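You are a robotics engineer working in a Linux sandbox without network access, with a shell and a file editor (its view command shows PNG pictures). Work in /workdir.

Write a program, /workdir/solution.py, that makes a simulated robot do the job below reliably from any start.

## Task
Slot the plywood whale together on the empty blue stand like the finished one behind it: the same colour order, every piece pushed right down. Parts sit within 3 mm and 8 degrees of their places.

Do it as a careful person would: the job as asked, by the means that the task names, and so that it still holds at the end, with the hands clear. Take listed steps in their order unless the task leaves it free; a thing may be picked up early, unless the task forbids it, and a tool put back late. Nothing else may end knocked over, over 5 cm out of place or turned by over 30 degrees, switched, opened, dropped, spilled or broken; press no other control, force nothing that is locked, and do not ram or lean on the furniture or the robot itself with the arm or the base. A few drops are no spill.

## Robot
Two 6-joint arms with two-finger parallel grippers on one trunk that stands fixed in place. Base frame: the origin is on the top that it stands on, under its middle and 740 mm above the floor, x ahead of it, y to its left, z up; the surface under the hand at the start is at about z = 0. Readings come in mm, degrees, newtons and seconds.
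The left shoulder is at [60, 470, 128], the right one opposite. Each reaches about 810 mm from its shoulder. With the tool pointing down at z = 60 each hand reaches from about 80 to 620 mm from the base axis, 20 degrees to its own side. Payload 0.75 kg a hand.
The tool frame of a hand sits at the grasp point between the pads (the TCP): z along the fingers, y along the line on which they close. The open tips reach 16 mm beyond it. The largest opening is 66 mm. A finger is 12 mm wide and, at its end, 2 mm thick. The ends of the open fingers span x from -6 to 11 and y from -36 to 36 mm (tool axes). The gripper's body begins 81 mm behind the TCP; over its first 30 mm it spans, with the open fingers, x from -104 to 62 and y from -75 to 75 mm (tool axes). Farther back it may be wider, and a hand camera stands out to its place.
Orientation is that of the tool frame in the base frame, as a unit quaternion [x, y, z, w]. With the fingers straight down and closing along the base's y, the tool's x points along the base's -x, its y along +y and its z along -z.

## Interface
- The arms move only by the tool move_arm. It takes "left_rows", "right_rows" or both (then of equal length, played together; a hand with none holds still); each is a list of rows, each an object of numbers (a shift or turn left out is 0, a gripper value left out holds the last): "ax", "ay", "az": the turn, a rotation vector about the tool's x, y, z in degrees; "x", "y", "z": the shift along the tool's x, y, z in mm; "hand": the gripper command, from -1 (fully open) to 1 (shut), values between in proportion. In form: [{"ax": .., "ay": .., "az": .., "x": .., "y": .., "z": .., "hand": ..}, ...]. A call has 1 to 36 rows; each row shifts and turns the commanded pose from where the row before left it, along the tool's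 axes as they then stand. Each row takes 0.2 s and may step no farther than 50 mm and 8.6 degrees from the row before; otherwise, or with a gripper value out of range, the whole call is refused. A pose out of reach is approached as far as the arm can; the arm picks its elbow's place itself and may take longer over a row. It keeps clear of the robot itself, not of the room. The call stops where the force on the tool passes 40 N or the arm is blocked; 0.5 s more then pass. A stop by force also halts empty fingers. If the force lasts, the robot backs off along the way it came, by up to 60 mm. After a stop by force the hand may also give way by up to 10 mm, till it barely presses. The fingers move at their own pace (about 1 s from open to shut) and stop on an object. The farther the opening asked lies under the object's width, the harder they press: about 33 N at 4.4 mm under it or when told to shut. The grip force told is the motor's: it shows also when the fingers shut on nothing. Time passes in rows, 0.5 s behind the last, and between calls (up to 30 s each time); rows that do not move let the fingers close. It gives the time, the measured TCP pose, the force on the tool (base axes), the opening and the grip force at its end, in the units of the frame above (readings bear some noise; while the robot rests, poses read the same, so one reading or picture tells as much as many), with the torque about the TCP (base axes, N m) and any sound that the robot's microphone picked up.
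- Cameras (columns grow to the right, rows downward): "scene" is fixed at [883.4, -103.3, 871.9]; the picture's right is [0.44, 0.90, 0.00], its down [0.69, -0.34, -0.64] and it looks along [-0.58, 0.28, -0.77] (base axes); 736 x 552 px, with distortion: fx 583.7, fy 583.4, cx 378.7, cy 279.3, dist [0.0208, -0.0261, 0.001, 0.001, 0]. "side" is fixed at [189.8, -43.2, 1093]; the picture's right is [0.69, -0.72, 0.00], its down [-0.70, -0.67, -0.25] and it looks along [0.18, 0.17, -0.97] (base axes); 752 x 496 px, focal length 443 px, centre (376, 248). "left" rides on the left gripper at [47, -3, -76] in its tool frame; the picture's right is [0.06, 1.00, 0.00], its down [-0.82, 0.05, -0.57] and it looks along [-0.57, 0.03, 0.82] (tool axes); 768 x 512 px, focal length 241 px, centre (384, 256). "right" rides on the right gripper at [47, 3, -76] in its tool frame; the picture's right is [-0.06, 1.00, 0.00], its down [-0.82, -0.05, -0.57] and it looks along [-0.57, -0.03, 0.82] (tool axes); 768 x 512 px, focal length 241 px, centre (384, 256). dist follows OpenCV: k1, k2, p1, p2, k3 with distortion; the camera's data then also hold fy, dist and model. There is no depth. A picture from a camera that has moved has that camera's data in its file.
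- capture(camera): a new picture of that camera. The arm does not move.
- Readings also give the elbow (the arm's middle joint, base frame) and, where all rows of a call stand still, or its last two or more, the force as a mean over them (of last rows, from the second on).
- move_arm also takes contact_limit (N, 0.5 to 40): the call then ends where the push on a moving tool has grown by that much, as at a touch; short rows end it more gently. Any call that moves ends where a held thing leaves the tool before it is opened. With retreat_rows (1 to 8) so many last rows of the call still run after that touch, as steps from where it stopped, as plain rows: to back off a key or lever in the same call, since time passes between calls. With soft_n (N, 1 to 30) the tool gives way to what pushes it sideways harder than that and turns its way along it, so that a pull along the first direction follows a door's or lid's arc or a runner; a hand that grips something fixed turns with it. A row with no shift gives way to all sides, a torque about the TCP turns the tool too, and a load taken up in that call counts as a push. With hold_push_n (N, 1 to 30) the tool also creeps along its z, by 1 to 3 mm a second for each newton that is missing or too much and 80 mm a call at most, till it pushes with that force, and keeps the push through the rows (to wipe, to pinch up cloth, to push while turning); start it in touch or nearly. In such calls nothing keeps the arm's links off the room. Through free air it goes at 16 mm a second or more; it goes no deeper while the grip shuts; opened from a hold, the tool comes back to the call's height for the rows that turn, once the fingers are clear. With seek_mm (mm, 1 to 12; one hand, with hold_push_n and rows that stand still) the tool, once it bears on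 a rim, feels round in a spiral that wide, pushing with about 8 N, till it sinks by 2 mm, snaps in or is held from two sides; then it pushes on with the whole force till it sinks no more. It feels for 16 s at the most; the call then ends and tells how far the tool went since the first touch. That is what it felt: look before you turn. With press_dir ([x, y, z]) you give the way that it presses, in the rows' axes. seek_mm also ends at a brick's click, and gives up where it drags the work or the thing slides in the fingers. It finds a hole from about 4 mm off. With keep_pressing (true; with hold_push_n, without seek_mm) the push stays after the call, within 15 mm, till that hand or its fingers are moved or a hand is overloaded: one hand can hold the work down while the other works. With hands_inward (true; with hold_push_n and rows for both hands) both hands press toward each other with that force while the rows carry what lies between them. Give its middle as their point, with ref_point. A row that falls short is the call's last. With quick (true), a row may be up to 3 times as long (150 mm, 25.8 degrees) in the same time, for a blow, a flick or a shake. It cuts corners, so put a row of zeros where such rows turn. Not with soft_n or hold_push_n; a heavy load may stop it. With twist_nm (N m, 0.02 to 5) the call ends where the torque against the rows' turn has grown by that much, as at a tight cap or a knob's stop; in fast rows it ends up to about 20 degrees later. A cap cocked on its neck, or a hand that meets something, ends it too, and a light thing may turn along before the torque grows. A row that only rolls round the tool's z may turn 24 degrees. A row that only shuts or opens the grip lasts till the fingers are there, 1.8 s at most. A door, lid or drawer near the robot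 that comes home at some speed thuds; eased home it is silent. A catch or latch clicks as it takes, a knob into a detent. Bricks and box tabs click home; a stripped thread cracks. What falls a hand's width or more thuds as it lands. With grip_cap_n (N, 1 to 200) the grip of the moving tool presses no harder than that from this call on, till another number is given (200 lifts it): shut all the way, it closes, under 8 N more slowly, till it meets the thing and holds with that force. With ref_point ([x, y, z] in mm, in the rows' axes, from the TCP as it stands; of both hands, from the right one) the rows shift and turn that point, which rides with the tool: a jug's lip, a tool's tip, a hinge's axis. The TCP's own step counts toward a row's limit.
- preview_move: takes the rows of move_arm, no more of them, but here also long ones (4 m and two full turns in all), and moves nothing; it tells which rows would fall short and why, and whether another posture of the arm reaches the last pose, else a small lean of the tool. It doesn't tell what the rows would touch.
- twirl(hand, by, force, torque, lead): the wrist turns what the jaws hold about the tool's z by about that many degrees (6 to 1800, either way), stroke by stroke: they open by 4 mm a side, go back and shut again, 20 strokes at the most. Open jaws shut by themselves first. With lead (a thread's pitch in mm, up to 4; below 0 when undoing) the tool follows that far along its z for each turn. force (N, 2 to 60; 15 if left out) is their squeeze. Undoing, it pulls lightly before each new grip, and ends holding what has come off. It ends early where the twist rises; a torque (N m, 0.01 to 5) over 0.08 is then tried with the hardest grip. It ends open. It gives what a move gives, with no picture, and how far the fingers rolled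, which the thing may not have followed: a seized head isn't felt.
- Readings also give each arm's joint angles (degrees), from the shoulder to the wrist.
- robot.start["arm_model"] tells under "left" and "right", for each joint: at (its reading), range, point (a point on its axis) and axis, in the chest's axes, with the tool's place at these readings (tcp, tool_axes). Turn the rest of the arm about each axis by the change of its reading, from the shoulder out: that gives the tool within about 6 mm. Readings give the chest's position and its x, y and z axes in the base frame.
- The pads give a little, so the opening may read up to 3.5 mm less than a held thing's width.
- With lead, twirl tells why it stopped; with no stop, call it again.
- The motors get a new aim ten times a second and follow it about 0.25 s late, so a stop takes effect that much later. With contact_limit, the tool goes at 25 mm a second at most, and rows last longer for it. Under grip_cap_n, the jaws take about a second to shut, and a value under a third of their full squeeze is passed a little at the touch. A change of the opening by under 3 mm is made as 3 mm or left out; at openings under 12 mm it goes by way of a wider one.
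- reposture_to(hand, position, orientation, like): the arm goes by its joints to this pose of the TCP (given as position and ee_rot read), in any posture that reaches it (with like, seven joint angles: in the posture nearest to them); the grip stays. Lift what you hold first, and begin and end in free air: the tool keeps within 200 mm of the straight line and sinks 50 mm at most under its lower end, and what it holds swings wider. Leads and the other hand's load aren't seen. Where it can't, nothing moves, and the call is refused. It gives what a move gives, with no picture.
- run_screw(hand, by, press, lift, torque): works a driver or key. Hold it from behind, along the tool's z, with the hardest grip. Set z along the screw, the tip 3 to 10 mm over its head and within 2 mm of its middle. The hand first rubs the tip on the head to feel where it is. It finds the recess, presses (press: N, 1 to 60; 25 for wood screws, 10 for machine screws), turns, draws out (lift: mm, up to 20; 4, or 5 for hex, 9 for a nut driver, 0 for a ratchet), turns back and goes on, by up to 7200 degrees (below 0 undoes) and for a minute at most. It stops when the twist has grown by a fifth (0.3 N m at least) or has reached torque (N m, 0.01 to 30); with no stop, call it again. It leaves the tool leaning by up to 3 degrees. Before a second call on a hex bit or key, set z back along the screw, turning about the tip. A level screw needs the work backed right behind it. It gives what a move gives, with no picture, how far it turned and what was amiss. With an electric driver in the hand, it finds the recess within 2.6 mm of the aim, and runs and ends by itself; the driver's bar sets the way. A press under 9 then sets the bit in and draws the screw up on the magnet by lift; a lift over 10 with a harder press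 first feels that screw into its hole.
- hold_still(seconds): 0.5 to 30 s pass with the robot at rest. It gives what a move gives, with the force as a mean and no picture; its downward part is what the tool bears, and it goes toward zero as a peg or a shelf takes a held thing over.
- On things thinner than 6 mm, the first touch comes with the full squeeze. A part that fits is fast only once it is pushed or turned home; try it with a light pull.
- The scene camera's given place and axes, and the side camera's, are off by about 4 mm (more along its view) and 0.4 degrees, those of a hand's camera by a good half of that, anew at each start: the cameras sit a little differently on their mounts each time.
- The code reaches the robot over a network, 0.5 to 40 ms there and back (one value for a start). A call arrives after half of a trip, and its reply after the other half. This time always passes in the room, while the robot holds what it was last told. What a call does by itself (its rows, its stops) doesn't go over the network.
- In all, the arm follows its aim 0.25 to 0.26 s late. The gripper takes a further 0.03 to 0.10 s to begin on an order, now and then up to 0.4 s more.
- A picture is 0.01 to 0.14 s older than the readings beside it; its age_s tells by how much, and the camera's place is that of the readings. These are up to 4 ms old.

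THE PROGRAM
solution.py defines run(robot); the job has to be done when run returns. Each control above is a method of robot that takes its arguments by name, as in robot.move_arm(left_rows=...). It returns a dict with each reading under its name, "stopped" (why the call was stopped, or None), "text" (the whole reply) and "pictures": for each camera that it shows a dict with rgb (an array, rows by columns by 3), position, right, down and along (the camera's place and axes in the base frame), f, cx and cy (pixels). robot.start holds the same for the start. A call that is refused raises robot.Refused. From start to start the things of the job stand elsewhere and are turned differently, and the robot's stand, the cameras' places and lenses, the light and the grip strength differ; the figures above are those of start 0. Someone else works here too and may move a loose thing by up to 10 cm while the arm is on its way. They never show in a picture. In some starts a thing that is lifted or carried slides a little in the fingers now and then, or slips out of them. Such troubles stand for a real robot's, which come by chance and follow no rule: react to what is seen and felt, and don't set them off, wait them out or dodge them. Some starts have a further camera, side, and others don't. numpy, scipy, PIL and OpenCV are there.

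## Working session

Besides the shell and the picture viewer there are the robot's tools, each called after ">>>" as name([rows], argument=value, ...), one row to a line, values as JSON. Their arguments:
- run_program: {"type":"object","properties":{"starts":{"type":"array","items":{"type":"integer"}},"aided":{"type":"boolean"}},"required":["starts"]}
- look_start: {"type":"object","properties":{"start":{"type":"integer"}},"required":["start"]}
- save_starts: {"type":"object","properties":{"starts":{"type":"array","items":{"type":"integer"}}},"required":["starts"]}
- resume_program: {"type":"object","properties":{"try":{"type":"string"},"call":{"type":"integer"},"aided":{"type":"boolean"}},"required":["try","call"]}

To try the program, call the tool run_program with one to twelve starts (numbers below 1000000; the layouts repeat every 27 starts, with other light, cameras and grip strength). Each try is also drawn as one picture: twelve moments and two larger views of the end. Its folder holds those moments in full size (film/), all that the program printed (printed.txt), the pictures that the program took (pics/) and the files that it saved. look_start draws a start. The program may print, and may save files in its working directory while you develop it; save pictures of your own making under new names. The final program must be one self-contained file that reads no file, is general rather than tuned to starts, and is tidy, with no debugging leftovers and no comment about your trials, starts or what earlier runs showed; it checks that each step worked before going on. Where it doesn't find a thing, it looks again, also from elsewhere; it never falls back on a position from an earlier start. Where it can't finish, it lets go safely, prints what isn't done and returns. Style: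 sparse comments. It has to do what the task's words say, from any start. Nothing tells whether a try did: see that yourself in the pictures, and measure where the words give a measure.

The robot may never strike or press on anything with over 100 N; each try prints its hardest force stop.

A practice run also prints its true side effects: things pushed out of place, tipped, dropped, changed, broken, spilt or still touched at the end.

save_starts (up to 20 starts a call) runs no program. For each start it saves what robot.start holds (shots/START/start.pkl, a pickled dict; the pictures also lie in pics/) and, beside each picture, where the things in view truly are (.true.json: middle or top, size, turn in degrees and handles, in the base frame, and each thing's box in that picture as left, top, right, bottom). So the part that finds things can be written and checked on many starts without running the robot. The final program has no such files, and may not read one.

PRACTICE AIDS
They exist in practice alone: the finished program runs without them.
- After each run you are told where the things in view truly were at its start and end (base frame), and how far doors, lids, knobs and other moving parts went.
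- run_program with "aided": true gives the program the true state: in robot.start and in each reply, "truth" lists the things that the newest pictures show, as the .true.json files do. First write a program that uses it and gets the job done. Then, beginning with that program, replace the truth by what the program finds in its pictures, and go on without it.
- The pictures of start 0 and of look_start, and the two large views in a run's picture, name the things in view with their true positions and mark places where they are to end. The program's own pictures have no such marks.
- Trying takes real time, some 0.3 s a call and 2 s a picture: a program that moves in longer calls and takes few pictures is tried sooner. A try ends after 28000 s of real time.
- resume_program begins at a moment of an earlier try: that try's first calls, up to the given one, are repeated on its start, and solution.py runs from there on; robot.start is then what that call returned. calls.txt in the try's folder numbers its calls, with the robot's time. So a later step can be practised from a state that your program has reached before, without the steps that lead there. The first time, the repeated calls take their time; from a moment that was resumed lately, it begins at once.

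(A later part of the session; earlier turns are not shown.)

```bash
cd /workdir; cat src/h_survey.py
```

```text
# ---------------------------------------------------------------- finding the things

class Part(Thing):
    """A part of the whale. It has seats on its host, and gates: the spans of height over them in which it may catch."""

    def __init__(self, name, shape, colour, host, pinches, across):
        super().__init__(name, shape=shape, colour=colour)
        self.host, self.pinches, self.seats, self.gates, self.feet = host, pinches, [], [], np.zeros((1, 3))
        self.rims, self.edges = rim_grasps(shape), [grasp for place in across for grasp in edge_grasps(*place)]

    def assign(self, slot, depth):
        self.seats = [in_slot(slot, depth) @ turn("z", flip) for flip in (0, 180)]
        entry = max(slot[2:]) - slot[1] + depth
        self.gates = [(entry, entry - 7), (depth, min(slot[2:]) - slot[1] - 8)]
        self.feet = np.array([(0, 0, 0), (0, 0, depth)])

    @property
    def entry(self):
        return self.gates[0][0]

    def nearest_seat(self):
        return max(self.seats, key=lambda seat: (self.host.world() @ seat)[:3, 0] @ self.world()[:3, 0])

    def offset(self):
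        return to_vec(inv(self.host.world() @ self.nearest_seat()) @ self.world())

    def meshed(self):
        return bool(self.seats) and (abs(self.offset()) < [12, 12, self.entry + 3, 20, 20, 20]).all()

    def caught(self):
        """Whether it is deep enough in its slot to stand by itself."""
        return self.meshed() and self.offset()[2] < self.gates[-1][1] + 3

    def seated(self):
        return self.parent is self.host and (abs(self.offset() + [0, 0, 1, 0, 0, 0]) < [2.5, 2.5, 3.2, 6, 6, 6]).all()


class Table(Cell):
    """Finds the kit and reads the finished model."""
    SPOTS = np.mgrid[-250:551:80, -480:481:80, 40:41].reshape(3, -1).T

    def __init__(self, robot):
        super().__init__(robot)
        self.stand, self.model = Thing("stand", shape=STAND, colour="blue"), Thing("model", shape=STAND, colour="blue")
        self.rail = Thing("rail", shape=RAIL, colour="wood")
        self.blocks = [Thing("block", shape=BLOCK, colour="wood") for _ in range(2)]
        self.body = Part("body", BODY, "teal", self.stand, body_grasps(), [((a + b) / 2, 26, b - a) for a, b in TABS])
        self.body.gates, self.body.feet = [(TAB_DEPTH, TAB_DEPTH - 8)], np.array([(sum(tab) / 2, 0, 0) for tab in TABS])
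        self.belief.put(self.body, self.rail, IN_RAIL, IN_GROOVE)
        self.spout = Part("spout", PIECES[0], "white", self.body, piece_grasps(PIECES[0]), [(0, 12, 30), (0, 28, 30)])
        self.tail = Part("tail", PIECES[-1], "teal", self.body, piece_grasps(PIECES[-1]), [(0, 10, 34), (0, 22, 34)])
        self.ribs = [Part(colour + " rib", shape, colour, self.body, piece_grasps(shape), [(0, z * height, width) for z in (0.36, 0.5)])
                     for shape, (colour, (width, height)) in zip(PIECES[1:], RIB_SIZES.items())]
        self.spout.assign(SLOTS[0], DEPTHS[0])
        self.tail.assign(SLOTS[-1], DEPTHS[-1])
        self.parts = [self.body, *self.ribs, self.spout, self.tail]
        back = Thing("model's body", self.model, ON_STAND, BODY, "teal")
        self.model_parts = [back] + [Thing("model's piece", back, in_slot(slot, depth), shape, colour) for slot, depth, shape, colour
                                     in zip(SLOTS, DEPTHS, PIECES, ["white"] + ["rib"] * 6 + ["teal"])]
        self.holders, self.colour_votes = [self.stand, self.rail, *self.blocks, self.model], np.zeros((6, 6))
        for thing in self.holders + self.parts:
            self.belief.span(thing)

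    def riders(self, root):
        """What would go along with a holder; a block's pieces are sought one by one."""
        return [] if root in self.blocks else [t for t in self.parts + self.model_parts if t.rides_on(root)]

    def accept(self, view, group, parent, pose, give):
        """Takes the first of the group to be at this pose if the picture's edges bear that out."""
        before, scene, thing = self.belief.remember(), self.scene, group[0]
        self.belief.put(thing, parent, pose, give)
        self.scene = scene + group
        if thing in self.blocks:
            for part in self.missing(self.parts[1:]):
                self.find_part(view, part, self.free_grooves(thing))
            group = self.group(thing)
        share, count = Fit(self.belief, [view], group, self.scene).support(*group)
        if share < 0.6 or count < 12 or (group == [thing] and thing in self.blocks and self.missing(self.parts[1:])):
            self.belief.recall(before)
            self.scene = scene
        return thing in self.scene

    def find_holder(self, view, root):
        hunt, group, root.pose = Hunt([view], self.scene), [root] + self.riders(root), shift(150, 0)
        for sweep in (((470, 600), 180 if len(group) > 1 else 90, 7), ((16, 16), 8, 2)):
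            score, move = hunt.sweep(group, root.pose, *sweep)
            root.pose = move @ root.pose
        if score > (0.7 if group == [self.stand] else 0.3) and self.accept(view, group, None, root.pose, 7 * ON_TABLE):
            if root is self.model:
                self.walls = WALLS if root.pose[0, 3] > 200 else (WALLS[0], np.inf)
            if group == [self.stand]:
                self.body.seats = []

    def free_grooves(self, *blocks):
        """Places for a piece; also just beyond a block's end, as the block may be placed a groove off."""
        places = []
        for block in (block for block in blocks if block in self.scene):
            taken = np.array([t.pose[0, 3] for t in self.scene if t.parent is block])
            places += [(block, shift(x) @ ACROSS_BLOCK) for x in GROOVE_PITCH * np.arange(-2.5, 3)
                       if (abs(abs(taken - x) / GROOVE_PITCH - 2) < 1.5).all()]
        return places

    def centre(self, block):
        """Moves a block under its pieces."""
        pieces = [t for t in self.scene if t.parent is block]
        x = max((piece.pose[0, 3] for piece in pieces), key=abs)
        over = GROOVE_PITCH * round((x - np.clip(x, -LAST_GROOVE, LAST_GROOVE)) / GROOVE_PITCH)
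        block.pose = block.pose @ shift(over)
        for piece in pieces:
            piece.pose = shift(-over) @ piece.pose

    def find_part(self, view, part, places):
        hunt, options = Hunt([view], self.scene), []
        for parent, pose in places:
            if parent in self.scene:
                ghost = Thing("ghost", parent, pose, part.shape, part.colour)
                options.append((hunt.sweep([ghost], ghost.world(), (9, 9), 0, 3)[0], parent, pose))
        for score, parent, pose in sorted(options, key=lambda option: -option[0])[:2]:
            if score > 0.15 and self.accept(view, [part], parent, pose, IN_GROOVE * [3, 3, 1, 1, 1, 2]):
                if parent in self.blocks:
                    self.centre(parent)
                return

    def find_fallen(self, views, part):
        """Seeks a part that may lie anywhere. Gives the spots that want another look."""
        def shows(view, spot):
            px, clear = view.project(spot)
            return clear and sample(view.like(part.colour, 3), px) > 0.3

        spots = Hunt(views, self.scene).patches(part, (200, 0) if self.lost_at is None else self.lost_at)[:2]
        for spot in spots:
            witnesses = [view for view in views if shows(view, spot)][-4:]
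            if views[-1] not in witnesses or len(witnesses) < 2 + (len(views) < 6):
                continue
            poses = Hunt(witnesses, self.scene).tumble(part, spot)
            part.parent, part.tumbled, self.scene = None, True, self.scene + [part]
            share, _, fitted, _ = self.try_poses(witnesses, part, poses[:4])
            if share > 0.6:
                self.belief.recall(fitted)
                self.let_lie(part)
                return []
            self.scene = self.scene[:-1]
        return list(spots[:1])

    def let_lie(self, part):
        """A part that is nearly flat on the table is quite flat on it."""
        middle, about = apply(part.pose, part.shape.middle), shift(*part.shape.middle)
        if apply(part.pose, part.shape.in_space(part.shape.poly))[:, 2].max() < 2 * PLY:
            flat = turn("z", heading(part.pose)) @ turn("x", 90 * np.sign(part.pose[2, 1]))
            self.belief.put(part, None, shift(*middle[:2], PLY / 2) @ flat @ inv(about), FLAT, about)
        else:
            self.belief.loosen(part, FALLEN / 3, about)

    def read_colours(self, view):
        ribs = self.model_parts[2:8]
        for votes, rib in zip(self.colour_votes, ribs):
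            like = np.array([view.showing(rib, self.scene, colour) for colour in RIB_SIZES])
            votes += like.sum(1) / (like.shape[1] + 4)
        slots, colours = linear_sum_assignment(-self.colour_votes)
        rivals = self.colour_votes.copy()
        rivals[slots, colours] = 0
        if (self.colour_votes[slots, colours] - rivals.max(1)).min() > 0.2:
            for slot, colour in zip(slots, colours):
                self.ribs[colour].assign(SLOTS[slot + 1], DEPTHS[colour + 1])
                ribs[slot].colour = self.ribs[colour].colour

    def read_slots(self, view):
        """The stand's longer slot takes the tab under the head."""
        spots = [[(x + dx, dy, STAND_TOP) for dx in (-2, 0, 2) for dy in (-1, 0, 1)] for x in (-70, 70, -52, 52, -88, 88)]
        points = apply(self.stand.world(), spots)
        px, clear = view.project(points)
        if clear.all() and np.isinf(view.first_hits(points.reshape(-1, 3), [t for t in self.scene if t is not self.stand])).all():
            light = sample(view.rgb, px).mean((1, 2))
            one, other, *middles = light[:4] / light[[4, 5, 4, 5]]
            if max(*middles, min(one, other)) < 0.7 and max(one, other) > 0.85:
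                self.body.seats = [turn("z", 0 if one < other else 180) @ ON_STAND]

    def identify(self, view):
        for root in self.missing(self.holders):
            self.find_holder(view, root)
        for part in self.missing(self.parts):
            places = [(self.rail, IN_RAIL @ turn("z", flip)) for flip in (0, 180)] if part is self.body else self.free_grooves(*self.blocks)
            self.find_part(view, part, places + [(part.host, seat) for seat in part.seats[:1]])
        if self.model in self.scene and not self.ribs[0].seats:
            self.read_colours(view)
        if self.stand in self.scene and not self.body.seats:
            self.read_slots(view)

    def questions(self, *parts):
        """Spots at which there is still something to find out about the holders and these parts."""
        near = self.SPOTS if self.lost_at is None else self.SPOTS[np.linalg.norm(self.SPOTS[:, :2] - self.lost_at, axis=1) < 220]
        if self.missing(self.holders):
            return near
        spots = []
        if self.missing(parts):
            spots += [apply(block.world() @ groove, (0, 0, 50)) for block, groove in self.free_grooves(*self.blocks)]
            spots += list(near[::1 if self.lost_at is not None else 11])
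        if not self.ribs[0].seats:
            spots += [apply(self.model.world(), (0, 0, 100))]
        if not self.body.seats:
            spots += [apply(self.stand.world(), (x, 0, STAND_TOP)) for x in (-88, 88)]
        return np.array(spots)

    def survey(self, *parts, first=()):
        """Looks, from one place after another, till all is found and read."""
        cameras, views, clues = [*first, *self.fixed], [], []
        for _ in range(12):
            if not cameras:
                cameras = [self.next_view(np.array(clues) if clues and len(views) % 4 else self.questions(*parts), views)]
            camera = cameras.pop(0)
            views += self.look([camera], *self.roots())[0]
            self.identify(views[-1])
            views[-1].camera = Thing("earlier", pose=camera.world())
            if not self.missing(self.holders) and (self.lost_at is not None or len(views) > 5):
                clues = [spot for part in self.missing(parts) for spot in self.find_fallen(views, part)]
            views[-1].maps = {}
            if not self.missing(self.holders + self.parts):
                self.lost_at = None
            if not len(self.questions(*parts)):
                return
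        missing, self.lost_at = ", ".join(t.name for t in self.missing([*self.holders, *parts])), None
        raise NotNow("can't find the " + missing if missing else "can't read the model's colours or the stand's slots")

    def find_kit(self):
        """Seeks all afresh, since on an earlier try one thing may have been taken for another."""
        first = [arm.camera for arm in self.arms] if self.scene else []
        self.scene = []
        self.survey(*self.parts, first=first)

    def next_view(self, spots, earlier):
        """Brings a free hand to where it sees the spots that were seen least."""
        def near(eye):
            clear = eye.project(spots)[1] & (len(spots) > 2 or eye.first_hits(spots, self.scene).min(0, initial=1) > 0.97)
            return clear * np.minimum(350 / np.linalg.norm(spots - eye.camera.pose[:3, 3], axis=1), 1) ** 2

        need, options = np.prod([1 - 0.8 * near(view) for view in earlier], axis=0), []
        for arm in self.arms:
            eye = self.blind_eye(arm, np.eye(4))
            for q, eye.camera.pose in zip(*self.free_viewpoints(arm, spots, (230, 450))):
                fresh = min([np.linalg.norm(view.camera.pose[:3, 3] - eye.camera.pose[:3, 3]) for view in earlier] + [250]) / 250
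                options.append((fresh * (need @ near(eye)) / need.sum() / (1 + np.linalg.norm((q - arm.q) * EFFORT) / 300), arm, q))
        options = [option for option in options if option[1].load is None]
        if not options:
            raise Stuck("no place to look from")
        _, arm, q = max(options, key=lambda option: option[0])
        arm.open_to(WIDE)
        self.go(arm, q, 40)
        return arm.camera

    def calibrate(self, arm):
        """Looks at the things from the postures in which the hand's true place is least known."""
        def doubt(q):
            arm.chain.q = q
            spread = self.belief.spread(arm.hand, self.stand)
            arm.chain.q = arm.q
            return np.log(spread ** 2 @ [1, 1, 1, 4, 4, 4]) - np.linalg.norm((q - arm.q) * EFFORT) / 200

        block = min(self.blocks, key=lambda b: np.linalg.norm(b.pose[:3, 3] - arm.chain.parent.pose[:3, 3]))
        arm.open_to(WIDE)
        for target in (self.stand, block, self.body, block, self.stand):
            postures = self.free_viewpoints(arm, apply(target.world(), target.shape.middle), (210, 300))[0]
            if len(postures):
                self.go_to_any(arm, sorted(postures, key=doubt, reverse=True), 40)
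                self.look([arm.camera], *self.roots())
                if len(self.questions()):
                    self.survey()
```

```bash
cd /workdir; cat src/d_vision.py
```

```text
# ---------------------------------------------------------------- what is where

class Thing:
    """A frame that rides on its parent, with a shape and a colour if it can be seen."""

    def __init__(self, name, parent=None, pose=np.eye(4), shape=None, colour=""):
        self.name, self.parent, self.pose, self.shape, self.colour = name, parent, pose, shape, colour
        self.tumbled = False

    def world(self):
        return self.pose if self.parent is None else self.parent.world() @ self.pose

    def rides_on(self, other):
        return self is other or (self.parent is not None and self.parent.rides_on(other))

    def meshed(self):
        return False

    def nudge(self, move):
        self.pose = self.pose @ from_vec(move)

    def lever(self):
        return np.eye(6)


def carry_over(T):
    """Turns a small move of the frame T into the same move of the frame that T is given in."""
    R, M = T[:3, :3], np.zeros((6, 6))
    M[:3, :3], M[3:, 3:], M[:3, 3:] = R, R, np.radians(np.cross(T[:3, 3], R.T).T)
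    return M


class Belief:
    """How far off the things may be: one covariance over six numbers (mm, degrees) for each."""

    def __init__(self):
        self.things, self.cov = [], np.zeros((0, 0))

    def span(self, thing):
        if thing not in self.things:
            self.things.append(thing)
            self.cov = np.pad(self.cov, (0, 6))
        first = 6 * self.things.index(thing)
        return slice(first, first + 6)

    def loosen(self, thing, give, about=np.eye(4)):
        k, root = self.span(thing), carry_over(about) * give
        self.cov[k, k] += root @ root.T

    def put(self, thing, parent, pose, give, about=np.eye(4)):
        k = self.span(thing)
        self.cov[k], self.cov[:, k], thing.parent, thing.pose = 0, 0, parent, pose
        self.loosen(thing, give, about)

    def slopes(self, thing, reference):
        """How each of the numbers moves the thing, in its own axes, against the reference."""
        back, A = inv(thing.world()), np.zeros((6, len(self.cov)))
        for node in self.things:
            sign = thing.rides_on(node) - (reference is not None and reference.rides_on(node))
            if sign:
                A[:, self.span(node)] = sign * carry_over(back @ node.world()) @ node.lever()
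        return A

    def spread(self, thing, reference=None):
        A = self.slopes(thing, reference)
        return np.sqrt(np.diag(A @ self.cov @ A.T).clip(0))

    def remember(self):
        return [(t, dict(vars(t))) for t in self.things], self.cov.copy()

    def recall(self, memory):
        for thing, state in memory[0]:
            vars(thing).update(state)
        self.things, self.cov = [thing for thing, _ in memory[0]], memory[1].copy()


# ---------------------------------------------------------------- seeing

# hue, its spread, least and most saturation, after balancing on the table's colour
COLOURS = {"red": (0, 9, 0.5, 1), "orange": (22, 8, 0.7, 1), "yellow": (46, 9, 0.66, 1), "green": (112, 26, 0.35, 1),
           "teal": (174, 23, 0.22, 1), "blue": (221, 14, 0.36, 1), "purple": (280, 25, 0.28, 1),
           "wood": (26, 8, 0.35, 0.7), "table": (48, 9, 0.33, 0.6), "white": (0, 999, 0, 0.3)}
TABLE_RGB = np.array([1.0, 0.88, 0.535])


def step(x, width):
    return np.clip(0.5 + x / width, 0, 1)


def likeness(rgb, colour):
    """How well balanced pixels (0 to 1) fit a colour's name, from 0 to 1."""
    if colour == "rib":
        return np.max([likeness(rgb, each) for each in RIB_SIZES], axis=0)
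    hsv = cv2.cvtColor(np.ascontiguousarray(rgb, np.float32).reshape(-1, 1, 3), cv2.COLOR_RGB2HSV).reshape(rgb.shape)
    hue, sat, value = np.moveaxis(hsv, -1, 0)
    mid, spread, low, high = COLOURS[colour]
    off = abs((hue - mid + 180) % 360 - 180)
    return (step(spread * 1.2 - off, spread * 0.8) * step(sat - low + (low == 0), 0.12) * step(high - sat + (high == 1), 0.1)
            * step(value - (0.28 if colour == "white" else 0.06), 0.06))


def in_shade(rgb, colour):
    """In the shade, lit only by the yellow table, the cool colours turn grey."""
    value = rgb.max(-1)
    return 0.6 * step(0.22 - value, 0.06) * step(rgb[..., 2] / (value + 1e-3) - 0.65, 0.15) * (COLOURS.get(colour, [0])[0] > 150)


def table_balance(rgb):
    """Channel gains that give the table its usual colour."""
    rgb, gains = rgb[::4, ::4].astype(np.float32) / 255, np.ones(3)
    hue, sat, value = np.moveaxis(cv2.cvtColor(rgb, cv2.COLOR_RGB2HSV), -1, 0)
    table = (hue > 33) & (hue < 65) & (sat > 0.28) & (sat < 0.68) & (value > 0.2) & (value < 0.95)
    if table.mean() > 0.03:
        gains = TABLE_RGB / np.median(rgb[table] / rgb[table].sum(1, keepdims=True), axis=0)
    return np.clip(gains / gains.mean(), 0.8, 1.25)


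def camera_pose(picture):
    R = np.array([picture["right"], picture["down"], picture["along"]], float).T
    return frame(picture["position"], Rotation.from_matrix(R).as_matrix())


def sample(image, px):
    flat = np.clip(px, -1e4, 1e4).reshape(-1, 2).astype(np.float32)
    count = len(flat)
    flat = np.vstack([flat, np.zeros((1024 - count % 1024, 2), np.float32)]).reshape(-1, 1024, 2)
    out = cv2.remap(image, flat, None, cv2.INTER_LINEAR, borderMode=cv2.BORDER_REPLICATE)
    return out.reshape((-1,) + image.shape[2:])[:count].reshape(px.shape[:-1] + image.shape[2:])


class Eye:
    """What a camera can see past the robot, which is given as balls."""

    def __init__(self, picture, camera, balls):
        self.camera, self.dist = camera, picture.get("dist")
        self.size = np.array(picture["rgb"].shape[1::-1])
        self.f = np.array([picture["f"], picture.get("fy", picture["f"])])
        self.centre = np.array([picture["cx"], picture["cy"]]) - 0.5
        self.cover = np.full(self.size[::-1], 5000, np.float32)
        centres, radii = apply(inv(camera.world()), balls[:, :3]), balls[:, 3:] + 1.5
        away = np.linalg.norm(centres, axis=1, keepdims=True)
        u = unit(np.cross(centres, [0.01, 1, 0]))
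        v, angle = np.cross(unit(centres), u), np.radians(np.arange(0, 360, 30))[:, None, None]
        rings = self.pixels(centres + radii * 1.04 * (u * np.cos(angle) + v * np.sin(angle))).clip(-3000, 3000).astype(np.int32)
        for k in np.argsort(-away[:, 0]):
            if centres[k, 2] > radii[k, 0]:
                cv2.fillConvexPoly(self.cover, rings[:, k].copy(), float(away[k, 0] - radii[k, 0] / 2))

    def pixels(self, local):
        xy = local[..., :2] / np.maximum(local[..., 2:], 1.0)
        if self.dist is not None:
            k1, k2, p1, p2, k3 = self.dist
            r2 = np.minimum((xy ** 2).sum(-1, keepdims=True), 1.5)
            xy = (xy * (1 + r2 * (k1 + r2 * (k2 + r2 * k3))) + 2 * xy * (xy @ [p2, p1])[..., None] + r2 * [p2, p1])
        return xy * self.f + self.centre

    def open_at(self, px, away):
        return ((px > 2) & (px < self.size - 3)).all(-1) & (sample(self.cover, px) > away)

    def project(self, points):
        """The points' pixels, and whether they are in the picture and in front of the robot."""
        local = apply(inv(self.camera.world()), points)
        px = self.pixels(local)
        return px, (local[..., 2] > 15) & self.open_at(px, np.linalg.norm(local, axis=-1))

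    def first_hits(self, points, things):
        """For the rays through the points: how far along them each thing is met."""
        eye = self.camera.world()[:3, 3]
        rays, hits = unit(points - eye), np.full((len(things), len(points)), np.inf)
        for k, thing in enumerate(things):
            T = thing.world()
            if (np.linalg.norm(np.cross(rays, apply(T, thing.shape.middle) - eye), axis=1) < thing.shape.radius).any():
                hits[k] = thing.shape.hit(apply(inv(T), eye), apply(inv(T), points))
        return hits

    def outline(self, thing, scene):
        """The thing's visible silhouette: its own points, their pixels, the normals, the colours behind."""
        camera = self.camera.world()
        T = inv(camera) @ thing.world()
        own, normals = thing.shape.contour(inv(T)[:3, 3])
        local, normals = apply(T, own), normals @ T[:3, :3].T
        px, across, away = self.pixels(local), unit(normals[:, :2]), np.linalg.norm(local, axis=1)
        keep = np.flatnonzero((local[:, 2] > 15) & self.open_at(px + 3 * across, away) & self.open_at(px - 2 * across, away))
        keep = keep[np.unique(np.c_[px[keep] // 2.5, across[keep] > 0.01], axis=0, return_index=True)[1]]
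        own, local, normals, px, across, away = (a[keep] for a in (own, local, normals, px, across, away))
        width = 1.5 * local[:, 2:] / self.f[0]
        spots = np.vstack([local + normals * np.maximum(0.7, width), local - normals * width])
        beyond, within = np.hsplit(self.first_hits(apply(camera, spots), scene), 2)
        others = np.array([t is not thing for t in scene])
        clear = (np.minimum(beyond.min(0), within[others].min(0, initial=np.inf)) > 1 - 2 / away) & np.isinf(beyond[~others][0])
        behind = np.where(np.isfinite(beyond.min(0)), np.array([t.colour for t in scene])[beyond.argmin(0)], "")
        return own[clear], px[clear], across[clear], behind[clear]

    def slopes(self, thing, own, across):
        """The pixels of the thing's points, and how far they go along their normals as it moves."""
        T = inv(self.camera.world()) @ thing.world()
        local = apply(T, own)
        slope = across * self.f / local[:, 2:]
        slope = np.c_[slope, -(slope * local[:, :2]).sum(1) / local[:, 2]] @ T[:3, :3]
        return self.pixels(local), np.c_[slope, np.radians(np.cross(own, slope))]


class View(Eye):
    """One picture."""

    def __init__(self, picture, camera, balls, balance):
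        super().__init__(picture, camera, balls)
        self.rgb = cv2.GaussianBlur(picture["rgb"].astype(np.float32) * (balance / 255).astype(np.float32), (0, 0), 0.5)
        self.maps = {}

    def like(self, colour, blur=0.0):
        if (colour, blur) not in self.maps:
            self.maps[colour, blur] = (cv2.GaussianBlur(self.like(colour), (0, 0), blur) if blur
                                       else likeness(self.rgb, colour).astype(np.float32))
        return self.maps[colour, blur]

    def unexplained(self, colour, known):
        """The likeness to a colour, but for where known things of that colour are."""
        free, back = np.ones(self.size[::-1], np.uint8), inv(self.camera.world())
        for thing in known:
            if thing.colour == colour or {thing.colour, colour} & {"rib"}:
                faces = [apply(back @ thing.world(), thing.shape.in_space(thing.shape.poly, w)) for w in np.linspace(-1, 1, 3) * thing.shape.half]
                for face in faces:
                    if face[:, 2].min() > 15:
                        px = self.pixels(face).round().astype(np.int32)
                        cv2.polylines(cv2.fillPoly(free, [px], 0), [px], True, 0, 3)
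        return self.like(colour) * free

    def showing(self, thing, scene, colour):
        """How much like the colour each visible spot of the thing is."""
        points = apply(thing.world(), thing.shape.within)
        px, clear = self.project(points)
        clear &= self.first_hits(points, [t for t in scene if t is not thing]).min(0, initial=np.inf) > 1
        return sample(self.like(colour), px[clear])

    def find_edges(self, px, across, colour, behind, reach):
        """How far along each normal the thing's colour ends, and how plain that edge is."""
        offsets = np.arange(-reach - 4, reach + 4.01, 0.5)
        spots = px[:, None] + across[:, None] * offsets[:, None]
        side = across[:, None, ::-1] * [1, -1]
        profile = sum(sample(self.rgb, spots + k * side) for k in (-0.8, 0, 0.8)) / 3
        mine = ndimage.uniform_filter1d(np.maximum(likeness(profile, colour), in_shade(profile, colour)), 3, axis=1)
        tone = np.log(profile + 0.06)
        change = tone[:, 4:] - tone[:, :-4]
        change = np.linalg.norm(change - 0.6 * change.mean(-1, keepdims=True), axis=-1)
        k = np.arange(8, len(offsets) - 8)
        strength = change[:, k - 2]
        peak = (strength >= change[:, k - 3]) & (strength > change[:, k - 1]) & (strength > 0.05)
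        alike = (behind == colour)[:, None] | (colour == "white")
        score = (peak * np.minimum(strength / 0.2, 1) * (1 + 0.3 * np.minimum(strength, 1)) * mine[:, k - 4]
                 * (1 - np.where(alike, 0.5, 0.9) * mine[:, k + 4]))
        best = k[(score * np.exp(-0.5 * (offsets[k] / reach) ** 2)).argmax(1)]
        rows = np.arange(len(px))
        window = profile[rows[:, None], best[:, None] + np.arange(-4, 5)]
        contrast = window[:, 0] - window[:, -1]
        share = ((window - window[:, -1:]) * contrast[:, None]).sum(-1) / ((contrast ** 2).sum(-1)[:, None] + 1e-6)
        fine = 0.5 * (np.clip(share, -0.2, 1.2).sum(1) - 4.5)
        return offsets[best] + np.clip(fine, -1, 1), np.minimum(score[rows, best - 8], 1)

    def swing(self, seen, scene, degrees):
        """The turn of the camera, up to so many degrees, that best lays the things on their colours."""
        marks = []
        for thing in seen:
            _, px, across, behind = self.outline(thing, scene)
            k = np.flatnonzero(behind != thing.colour)[::2]
            spots = np.vstack([px[k] - 2 * across[k], px[k] + 3 * across[k]])
            marks.append((thing.colour, 100 * np.c_[(spots - self.centre) / self.f, np.ones(len(spots))]))
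        best = np.zeros(3)
        for spans, counts, blur in (((1, 1, 0.5), (13, 13, 3), degrees * 0.4), ((0.25, 0.25, 0.3), (7, 7, 5), 1.0)):
            axes = [np.linspace(-degrees, degrees, n) * span for span, n in zip(spans, counts)]
            turns = best + np.stack(np.meshgrid(*axes), -1).reshape(-1, 3)
            R, score = Rotation.from_rotvec(turns, degrees=True).as_matrix(), -((turns / degrees) ** 2).sum(1)
            for colour, rays in marks:
                inside, outside = np.hsplit(sample(self.like(colour, blur), self.pixels(rays @ R)), 2)
                score += (inside - outside).sum(1)
            best = turns[score.argmax()]
        return np.r_[0, 0, 0, best]


class Fit:
    """Corrects the belief, cameras and arms included, till the silhouettes lie on the pictures' edges."""

    def __init__(self, belief, views, seen, scene, coarse=()):
        self.belief, self.prior, self.moved = belief, belief.cov, np.zeros(len(belief.cov))
        for view in coarse:
            A = belief.slopes(view.camera, seen[0])
            cov = A @ self.prior @ A.T
            swing = view.swing(seen, scene, float(np.clip(3 * np.sqrt(cov.diagonal()[3:].max()) + 2, 3, 11)))
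            self.move_to(self.moved + self.prior @ A.T @ np.linalg.solve(cov + 0.01 * np.eye(6), swing))
        widest = np.inf
        for cap in (13, 8, 5, 3, 2):
            if cap < widest or cap == 2:
                widest = self.match(views, seen, scene, cap)
                for share in (2, 3, 4):
                    self.improve(share)
        self.surprise = self.moved @ np.linalg.solve(self.prior + 1e-6 * np.eye(len(self.prior)), self.moved)

    def move_to(self, moved):
        for thing, move in zip(self.belief.things, (moved - self.moved).reshape(-1, 6)):
            if move.any():
                thing.nudge(move)
        self.moved = moved

    def match(self, views, seen, scene, cap):
        self.marks = []
        for view, thing in itertools.product(views, seen):
            own, px, across, behind = view.outline(thing, scene)
            if len(own) > 5:
                J = view.slopes(thing, own, across)[1] @ self.belief.slopes(thing, view.camera)
                reach = min(cap, max(2, round(3 * np.sqrt(((J @ self.prior) * J).sum(1).mean()))))
                offset, plain = view.find_edges(px, across, thing.colour, behind, reach)
                self.marks.append((view, thing, own, px + across * offset[:, None], across, plain, reach))
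        return max((mark[-1] for mark in self.marks), default=0)

    def improve(self, share):
        count = len(self.moved)
        normal, pull = np.zeros((count, count)), np.zeros(count)
        for view, thing, own, found, across, plain, reach in self.marks:
            px, J = view.slopes(thing, own, across)
            miss, scale = ((found - px) * across).sum(1), max(reach / share, 0.6)
            weight = plain * (plain > 0.15) / (1 + (miss / scale) ** 2) ** 2 / max(1, scale) / (0.4 + len(own) / 80)
            if thing.colour == "wood":
                weight /= 10
            A = self.belief.slopes(thing, view.camera)
            normal += A.T @ (J.T @ (J * weight[:, None])) @ A
            pull += A.T @ (J.T @ (miss * weight))
        cov = np.linalg.solve(np.eye(count) + self.prior @ normal, self.prior)
        self.belief.cov = (cov + cov.T) / 2
        self.move_to(self.belief.cov @ (pull + normal @ self.moved))

    def support(self, *things, view=None):
        """The share of the things' silhouette points that lie on an edge, and how many points there are."""
        good = total = 0
        for v, thing, own, found, across, plain, _ in self.marks:
            if thing in things and view in (None, v):
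                miss = ((found - v.slopes(thing, own, across)[0]) * across).sum(1)
                good, total = good + ((abs(miss) < 1.2) & (plain > 0.15)).sum(), total + len(own)
        return good / max(total, 1), total


class Hunt:
    """Tells how well things would cover their colours, where the known things don't explain these."""

    def __init__(self, views, known):
        self.views, self.known, self.maps = views, known, {}

    def evidence(self, colour, points, inside, doubt=0):
        total, count = 0, 0
        for view in self.views:
            if (view, colour) not in self.maps:
                own = view.unexplained(colour, self.known)
                self.maps[view, colour] = (-own, own - view.like("table"))
            px, clear = view.project(points)
            total, count = total + sample(self.maps[view, colour][inside], px) * clear, count + clear
        return (total / np.maximum(count + doubt, 1)).astype(np.float32)

    def patches(self, thing, near):
        """Spots in space, the likeliest first, at which the views agree on a lone patch of the thing's colour."""
        pitch, heights = 8, np.array([4, 14, 26, 42, 62, 88, 118, 148])
        grid = np.stack(np.meshgrid(np.arange(-300, 640, pitch), np.arange(-640, 640, pitch), heights, indexing="ij"), -1)
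        own = cv2.GaussianBlur(-self.evidence(thing.colour, grid, 0, 1), (0, 0), 1)
        r = int(thing.shape.radius / pitch) + 2
        ring = cv2.circle(np.zeros((2 * r + 1, 2 * r + 1), np.uint8), (r, r), r, 1)
        score = (own - 0.6 * cv2.dilate(own, ring) - heights / 1500) / (1 + ((grid[..., :2] - near) ** 2).sum(-1) / 500 ** 2)
        peaks = (score == ndimage.maximum_filter(score, (2 * r + 1, 2 * r + 1, 5))) & (score > 0.15)
        return grid[peaks][np.argsort(-score[peaks])]

    def tumble(self, thing, spot):
        """Poses about the spot, the likeliest first, for a plate that may lie or lean in any way."""
        options, reach = [], 0.45 * thing.shape.radius
        leans = [(tilt, azimuth) for tilt, count in ((0, 1), (20, 6), (42, 10), (66, 14), (90, 16))
                 for azimuth in np.linspace(0, 360, count, endpoint=False)]
        for (tilt, azimuth), lift in itertools.product(leans, (-10, 0, 10)):
            plane = shift(*spot) @ turn("z", azimuth) @ turn("y", tilt) @ shift(z=lift)
            for side in (90, -90)[:1 + (thing.shape is BODY)]:
                ghost = Thing("ghost", None, plane @ turn("x", side) @ shift(*-thing.shape.middle), thing.shape, thing.colour)
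                score, move = self.sweep([ghost], plane, (reach, reach), 180, thing.shape.radius / 12)
                lowest = apply(move @ ghost.pose, thing.shape.in_space(thing.shape.poly))[:, 2].min()
                options.append((score + min(lowest + 3, 0) / 50, move @ ghost.pose))
        return [pose for _, pose in sorted(options, key=lambda option: -option[0])]

    def sweep(self, group, plane, reach, degrees, pitch):
        """The best score, and the move that gives it, as the group slides and turns in the plane's x and y."""
        size = sum(thing.shape.radius for thing in group)
        marks = [(thing.colour, inside, thing.shape.radius / size / len(points), apply(inv(plane) @ thing.world(), points))
                 for thing in group for inside, points in enumerate((thing.shape.around, thing.shape.within)) if inside or thing.colour != "rib"]
        points = np.vstack([mark[3] for mark in marks])
        kinds = [(colour, inside, weight, round(z / pitch / 2) * pitch * 2) for colour, inside, weight, spots in marks for z in spots[:, 2]]
        radius = np.linalg.norm(points[:, :2], axis=1).max()
        pad, (nx, ny) = int(radius / pitch) + 1, (np.array(reach) // pitch).astype(int)
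        grid = np.moveaxis(np.mgrid[-nx - pad:nx + pad + 1, -ny - pad:ny + pad + 1, :1], 0, -1)[:, :, 0] * pitch
        layers = {(colour, inside, z): self.evidence(colour, apply(plane, grid + [0, 0, z]), inside)
                  for colour, inside, z in {(colour, inside, z) for colour, inside, _, z in kinds}}
        best = (-np.inf, None)
        for angle in np.linspace(-degrees, degrees, 2 * int(np.radians(degrees) * radius / pitch / 2) + 3):
            cells = np.round(apply(turn("z", angle), points)[:, :2] / pitch).astype(int) + pad
            score = np.zeros((2 * nx + 1, 2 * ny + 1), np.float32)
            for (i, j), (colour, inside, weight, z) in zip(cells, kinds):
                score += np.float32(weight) * layers[colour, inside, z][i:i + 2 * nx + 1, j:j + 2 * ny + 1]
            i, j = np.unravel_index(score.argmax(), score.shape)
            if score[i, j] > best[0]:
                best = (score[i, j], plane @ on_table((i - nx) * pitch, (j - ny) * pitch, angle) @ inv(plane))
        return best
```

```bash
cd /workdir; ls runs | tail -30; cat dev/tr.py; cat dev/trace.py; cat dev/main.py dev/watchdog.py; cat dev/sum.py
```

```text
013_start31
013_start39
013_start6
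013_start8
013_start9
014_start0
014_start10
014_start13
014_start3
015_start15
015_start16
015_start18
015_start19
015_start20
015_start21
015_start23
015_start25
015_start26
016_start20
016_start21
016_start26
016_start5
017_start26
017_start5
017_start53
018_start26
019_start0
019_start10
019_start13
019_start3
exec(open('dev/base.py').read())
# tr.py run name calls...
r=Rec(sys.argv[1]); name=sys.argv[2]; last=None
for i,(n,k,rep,p) in enumerate(r.log):
    for t in rep.get('truth',[]):
        if name in t['name'] and 'stand' not in t['name'] or t['name']==name:
            c=np.array(t['centre'])
            if last is None or np.linalg.norm(c-last)>4: print(i+1,t['name'],c,t['yaw'],t.get('size'),t.get('tilt'))
            last=c


# ---- practice only: logging, overlays, recording
import pickle, time, os, functools, traceback
np.set_printoptions(precision=2, suppress=True, linewidth=220)
LOG = []
T0 = time.time()
STATE = {'n': 0, 'depth': 0, 'calls': 0, 'job': None}
def log(*a):
    with open('log.txt', 'a') as f: print('%3d' % STATE['calls'], ' ' * STATE['depth'], *a, file=f)
class Recorder:
    def __init__(s, robot): s.robot = robot; s.start = robot.start; s.Refused = robot.Refused
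    def __getattr__(s, name):
        def call(**k):
            STATE['calls'] += 1
            r = getattr(s.robot, name)(**k)
            LOG.append((name, k, {a: b for a, b in r.items() if a != 'pictures'}, {c: {a: b for a, b in p.items() if a != 'rgb'} for c, p in r.get('pictures', {}).items()}))
            if name == 'move_arm':
                STATE['last'] = r
                if r['stopped'] or any(w in r['text'] for w in ('short', 'ound', 'thud', 'click', 'clear')): log('TEXT', r['stopped'], r['text'][:400].replace('\n', ' | '))
            return r
        return call
def overlay(view, fit, name, sc=1.5):
    im = cv2.resize((np.clip(view.rgb, 0, 1) ** 0.8 * 255).astype('uint8')[:, :, ::-1], None, fx=sc, fy=sc, interpolation=cv2.INTER_CUBIC)
    for v, thing, own, found, across, plain, _ in fit.marks:
        if v is view:
            px = view.slopes(thing, own, across)[0]; miss = ((found - px) * across).sum(1)
            for p, m, q in zip(px, miss, plain):
                cv2.circle(im, (int((p[0] + .5) * sc * 16 - 8), int((p[1] + .5) * sc * 16 - 8)), 10, (0, 255, 0) if abs(m) < 1.2 and q > .15 else (0, 0, 255) if q > .15 else (255, 0, 255), -1, cv2.LINE_AA, 4)
    os.makedirs('ov', exist_ok=True); cv2.imwrite(f'ov/{name}.jpg', im, [cv2.IMWRITE_JPEG_QUALITY, 88])
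def nm(a):
    if isinstance(a, (Thing, Arm)): return a.name
    if isinstance(a, (int, float, str, np.floating)): return str(a if isinstance(a, str) else round(float(a), 1))
    return '.'
def traced(cls, name, after=None, head=True):
    f = getattr(cls, name)
    @functools.wraps(f)
    def g(self, *a, **k):
        STATE['insp'] = name == 'inspect' or STATE.get('insp') and name != 'fit'
        if head: log(name, *[nm(x) for x in a if nm(x) != '.'])
        STATE['depth'] += 1; t = time.process_time()
        try:
            r = f(self, *a, **k)
            if after: after(self, r, time.process_time() - t, *a, **k)
            return r
        except Stuck as e:
            if not getattr(e, 'told', 0): log('STUCK', e); e.told = 1
            raise
        finally: STATE['depth'] -= 1
    setattr(cls, name, g)
def after_follow(arm, r, t, path, free=True):
    d = arm.pose()[:3, 3] - arm.chain.tool(path[-1])[:3, 3]; s = STATE['last']
    log('>', arm.name[0], len(path), 'free' if free else 'push', 'miss', d.round(1), (arm.q - path[-1]), 'gap', arm.gap, 'F', np.round(s[arm.name + '_ft_force']), 'q', arm.q.round().astype(int))
SHOTS = []
def after_look(job, r, t, cameras, *subjects):
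    if r is None: return
    views, fit = r
    for k, v in enumerate(views):
        overlay(v, fit, '%03d_%s' % (STATE['calls'], v.camera.name))
    things = list(dict.fromkeys(m[1] for m in fit.marks))
    log('look', *[v.camera.name[:2] for v in views], '%.1fs' % t, 'chi %.0f' % fit.surprise, ' '.join('%s %.2f/%d' % (x.name[:3], *fit.support(*job.group(x))) for x in subjects if x in job.scene))
    p = STATE.get('part')
    if p in job.scene and p.host in job.scene and p.seats and np.linalg.norm(p.offset()[:2]) < 20:
        log('    ', p.name, 'off', p.offset(), 'sd', job.belief.spread(p, p.host).round(1), 'sup %.2f/%d' % fit.support(p), 'in', p.parent.name, slide(p), 'lean %.1f' % job.body.offset()[3] if p is not job.body else '')
    elif p in job.scene: log('    ', p.name, 'sup %.2f/%d' % fit.support(p), slide(p))
    if STATE.get('insp'): [log('    ', x.name, x.offset(), '%.2f/%d' % fit.support(x)) for x in job.parts if x in job.scene and x.seats]
    SHOTS.append((STATE['calls'], [v.camera.name for v in views], {x.name: x.world() for x in job.fixed + [a.camera for a in job.arms]}, {x.name: x.world() for x in job.scene}, {a.name: (a.q, a.gap, a.pose()) for a in job.arms}, nm(p)))
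def slide(p):
    return to_vec(shift(*-PAD) @ p.pose @ inv(STATE['held']) @ shift(*PAD)).round(1) if p.parent is not None and 'hand' in p.parent.name else ''
def tilt_of(g): return '%.0f@%.0f,%.0f' % (np.degrees(np.arctan2(g[2, 0] * -1, -g[2, 2])), *apply(g, PAD)[[0, 2]])
def after_plan(job, r, t, part):
    STATE['part'] = part
    if r is None: return log('%.1fs' % t, 'no plan')
    log('%.1fs' % t, r.arm.name, tilt_of(r.grasp.frame), 'w%.0f' % r.grasp.width, None if r.place is None else to_vec(r.place).round(), 'noseat' if r.seat is None else '', '' if r.place is None else 'crowd %.1f' % crowding(Grasp(0, inv(part.pose), PLY), r.grasp))
def after_take(job, r, t, arm, part, grasp): STATE['held'] = part.pose
def after_identify(job, r, t, view, *a):
    log('%.1fs' % t, 'missing', [x.name for x in job.holders + job.parts if x not in job.scene], 'colours', bool(job.ribs[0].seats), 'slots', bool(job.body.seats))
def after_sweep(hunt, r, t, group, plane, reach, *a):
    if reach[0] > 17 and group[0].name != 'ghost': log('sweep', group[0].name, group[0].colour, reach, '%.2f' % r[0], to_vec(inv(group[0].world()) @ r[1] @ group[0].world()).round() if reach[0] < 200 else (r[1] @ group[0].world())[:2, 3].round(), '%.1fs' % t)
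def after_fallen(job, r, t, views, part):
    log('fallen', part.name, '%.1fs' % t, np.round(r), (apply(part.pose, part.shape.middle).round(), part.pose[:3, 1].round(2), part.pose[:3, 2].round(2)) if part in job.scene else '')
def after_try(job, r, t, views, thing, poses, *a): log('try', thing.name, len(poses), '%.2f' % r[0], '%.1fs' % t)
def install():
    traced(Job, 'find_fallen', after_fallen, False); traced(Job, 'try_poses', after_try, False)
    traced(Arm, 'follow', after_follow, False); traced(Arm, 'grip', lambda a, r, t, g: log('gap', a.gap, STATE['last'][a.name + '_grasp_force']))
    traced(Job, 'look', after_look, False); traced(Job, 'plan', after_plan); traced(Job, 'take', after_take); traced(Job, 'identify', after_identify, False); traced(Hunt, 'sweep', after_sweep, False)
    for n in TRACE:
        if hasattr(Job, n): traced(Job, n)
TRACE = ['calibrate', 'watch', 'pick', 'hand_over', 'insert', 'park', 'survey', 'press', 'inspect', 'forget', 'fit', 'next_view', 'set_down', 'recover', 'drag']
def finish(job):
    pickle.dump((LOG, SHOTS, {k: v for k, v in job.robot.start.items() if k != 'pictures'}, job.balance), open('rec.pkl', 'wb'))
    for a in job.arms: log(a.name, 'base', to_vec(a.chain.parent.pose), 'off', a.chain.offsets, 'cam', a.camera.pose[:3, 3], 'fr', a.friction)
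    for x in job.scene:
        if "'" not in x.name: log('END', x.name, apply(x.world(), x.shape.middle).round(1), '%.1f' % heading(x.world()), x.offset() if x in job.parts and x.seats else '')
    print('real %.0f cpu %.0f calls %d' % (time.time() - T0, time.process_time(), STATE['calls']))


_plain, _Job = run, Job
class Job(_Job):
    def __init__(s, robot):
        super().__init__(robot); STATE['job'] = s
def run(robot):
    install()
    try: _plain(Recorder(robot))
    except Exception: log(traceback.format_exc()); print(traceback.format_exc())
    finish(STATE['job'])


import faulthandler, sys
_run = run
def run(robot):
    faulthandler.dump_traceback_later(WATCHDOG, exit=True, file=sys.__stderr__)
    try:
        _run(robot)
    finally:
        faulthandler.cancel_dump_traceback_later()
import sys,re,glob
for d in sorted(sum([glob.glob(f'runs/{a}*') for a in sys.argv[1:]],[])):
    t=open(d+'/log.txt').read(); print('==',d)
    chunks=re.split(r'(?m)^\s*\d+  fit ',t)
    print('  survey views',len(re.findall('next_view',chunks[0])),'looks',chunks[0].count(' look '),re.findall(r'STUCK.*|forget.*',chunks[0]))
    for c in chunks[1:]:
        name=c.split()[0]; ev=[]
        for l in c.split('\n'):
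            m=re.match(r'\s*(\d+) +(pick|hand_over|insert|survey|recover|forget|STUCK|TEXT|Traceback|next_view|set_down)(.*)',l)
            if m: ev.append({'pick':'P'+m[3][1:2],'hand_over':'H','insert':'I'+m[3][1:2],'recover':'','next_view':'v'}.get(m[2],f'[{m[1]} {m[2]}{m[3][:70]}]'))
        z=[float(x[2]) for x in [re.findall(r'-?\d+\.?\d*',y) for y in re.findall(r'off \[([^\]]*)\] sd',c)]]
        F=[max(abs(float(v)) for v in x.split()) for x in re.findall(r'F \[([^\]]*)\]',c)]
        print('  %-6s'%name,' '.join(e for e in ev if e),'| z',' '.join('%.0f'%v if v>3 else '%.1f'%v for v in z[1:]),'| F %.0f'%max(F+[0]))
```

```bash
cd /workdir; python3 dev/sum.py 019 016; grep -n "insert.*purple" runs/019_start13/log.txt
```

```text
== runs/016_start20
  survey views 0 looks 11 []
  body   Pr Ir | z 21 8 0.3 0.4 | F 6
  purple Pr Ir | z 72 59 39 21 0.1 0.3 | F 5
  blue   Pr Ir | z 83 70 44 26 0.1 0.4 | F 7
  green  Pr Ir | z 92 80 50 31 -0.6 -0.5 | F 3
  yellow Pl H Ir | z 99 87 54 34 -0.9 -0.3 | F 6
  orange Pr Ir | z 103 95 57 40 -0.1 0.2 | F 12
  red    Pr Ir | z 104 94 58 40 -1.1 -1.3 | F 5
  spout  Pl H Ir | z 42 30 24 7 -0.2 -0.7 | F 5
  tail   Pr Ir | z 41 29 24 6 -0.5 -0.1 0.2 | F 8
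== runs/016_start21
  survey views 0 looks 11 []
  body   Pl Il | z 21 7 0.1 0.1 | F 6
  purple Pl Il | z 71 58 37 19 -0.9 -0.2 | F 13
  blue   Pl Il | z 81 68 43 24 0.7 0.4 | F 6
  green  Pr Ir | z 90 78 47 30 -1.0 -0.9 | F 12
  yellow Pl Il | z 99 88 53 37 -2.2 -1.7 | F 9
  orange Pl Il | z 103 91 54 40 11 10 5 1.0 | F 6
  red    Pr Ir | z 105 93 57 42 -0.1 0.1 | F 8
  spout  Pl Il | z 37 28 20 11 24 17 21 9 -0.1 -0.1 | F 13
  tail   Pr H Il | z 42 29 24 7 0.1 0.3 -0.2 | F 6
== runs/016_start26
  survey views 0 looks 12 []
  body   Pr Ir | z 21 8 0.2 0.1 | F 8
  purple Pl H Ir | z 71 58 38 22 -0.9 -0.0 | F 6
  blue   Pr Ir | z 84 70 44 24 -2.1 0.3 | F 7
  green  Pl H Ir | z 90 80 49 30 -2.0 -0.2 | F 6
  yellow Pr Ir | z 99 88 53 33 -3.8 -0.1 | F 6
  orange Pr Ir | z 105 92 56 38 -1.6 -2.3 | F 4
  red    Pl H Ir | z 106 93 56 40 -3.4 -0.0 | F 9
  spout  Pr Ir | z 42 31 23 7 -0.4 -0.5 | F 6
  tail   Pl Il | z 41 30 25 9 0.2 0.1 0.2 | F 7
== runs/016_start5
  survey views 0 looks 11 []
  body   Pl Il | z 22 5 0.1 -0.1 | F 8
  purple Pr H Il | z 72 57 38 21 0.2 0.6 | F 8
  blue   Pl Il | z 83 70 44 23 0.1 0.4 | F 9
  green  Pr H Il | z 92 81 51 29 -3.1 -3.1 | F 4
  yellow Pl Il | z 99 89 54 31 -3.0 -2.5 | F 6
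  orange Pl Il | z 102 93 56 39 -0.0 0.0 | F 7
  red    Pr Ir | z 103 92 54 42 -0.1 -0.1 | F 12
  spout  Pl Il | z 34 30 22 7 -0.5 -0.5 | F 12
  tail   Pr H Il | z 41 29 23 7 0.5 0.5 0.3 | F 6
== runs/019_start0
  survey views 0 looks 11 []
  body   Pl Il | z 21 8 0.9 0.6 | F 6
  purple Pl Il | z 71 58 39 20 -0.2 0.3 | F 10
  blue   Pl Il | z 80 70 43 26 0.4 0.3 | F 6
  green  Pr H Il [168 STUCK the stand has moved] Il | z 91 80 51 30 -0.7 -0.8 | F 9
  yellow Pl [203 STUCK the yellow rib has moved] Pl Il | z 99 87 54 33 -2.3 -1.3 | F 5
  orange Pl Il | z 103 91 57 51 56 51 56 38 -1.6 -1.7 | F 7
  red    Pr Ir [312 STUCK the stand has moved] Ir | z 103 93 59 41 -0.5 -0.5 | F 10
  spout  Pl Il | z 42 31 23 6 -1.3 -0.8 | F 8
  tail   Pl Il [400 STUCK the stand has moved] Il | z 40 27 24 6 -0.7 0.1 -0.2 | F 13
== runs/019_start10
  survey views 0 looks 12 []
  body   Pr Ir [46 STUCK the stand has moved] Ir [59 STUCK the stand has moved] Ir | z 24 31 18 9 0.3 0.2 | F 11
  purple Pl Il | z 69 57 39 20 -0.2 -0.1 | F 4
  blue   Pr H Il | z 82 70 44 25 0.5 0.7 | F 6
  green  Pl Il | z 91 78 50 30 -0.6 -0.5 | F 4
  yellow Pr Ir | z 96 87 52 37 -2.8 -2.2 | F 12
  orange Pr Ir [271 forget stand] [271 STUCK the stand has moved] [274 survey orange rib] Ir | z 105 92 54 39 -5.5 -4.1 | F 8
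  red    Pl [305 STUCK the red rib has moved] Pl Il | z 103 94 56 38 -0.1 -0.6 | F 11
  spout  Pr Ir [366 forget stand] [366 STUCK the stand isn't where it was] [370 survey spout] Ir | z 57 42 31 23 7 -1.3 -0.9 | F 6
  tail   Pl Il | z 41 29 24 7 0.2 0.2 0.3 | F 7
== runs/019_start13
  survey views 0 looks 12 []
  body   Pl Il | z 20 7 0.4 0.4 | F 11
  purple Pl H Ir | z 70 57 38 33 40 33 43 32 39 20 -2.0 0.4 | F 15
  blue   Pr Ir [144 STUCK no way for the right arm] Ir [152 STUCK the stand has moved] Ir | z 83 70 43 25 -2.5 -2.0 | F 4
  green  Pl [187 STUCK the green rib has moved] Pl Il | z 93 77 48 31 -0.4 -0.5 | F 16
  yellow Pr Ir | z 99 87 53 34 -3.3 -3.1 | F 6
  orange Pr Ir | z 103 93 57 38 -2.2 -1.7 | F 7
  red    Pl Il [327 STUCK the stand has moved] Il | z 105 93 58 41 -0.6 -0.7 | F 8
  spout  Pr Ir | z 42 29 22 8 -0.8 -0.4 | F 7
  tail   Pl [402 STUCK the tail has moved] Pl H Ir | z 40 28 24 8 1.2 1.3 0.1 | F 7
== runs/019_start3
  survey views 0 looks 12 []
  body   Pl Il [44 STUCK the stand has moved] Il | z 21 16 21 6 0.1 -0.1 | F 9
  purple Pr H Il | z 72 58 39 20 0.0 0.1 | F 6
  blue   Pl Il | z 82 71 45 24 0.2 0.3 | F 6
  green  Pr Ir | z 85 80 51 32 -0.4 -0.5 | F 16
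  yellow Pl [220 STUCK the yellow rib has moved] Pl Il | z 100 85 54 34 -2.2 -1.9 | F 8
  orange Pl [268 forget block] [268 STUCK the orange rib has moved] [271 survey orange rib] Pl Il | z 106 90 54 40 -1.5 -1.7 | F 11
  red    Pr Ir | z 105 94 57 39 -1.2 -1.0 | F 8
  spout  Pl Il | z 41 32 23 10 22 9 6 -0.4 -0.5 | F 14
  tail   Pr H Il [430 STUCK the stand has moved] Il | z 42 29 24 8 0.2 0.4 0.2 | F 8
148: 87   insert right purple rib
```

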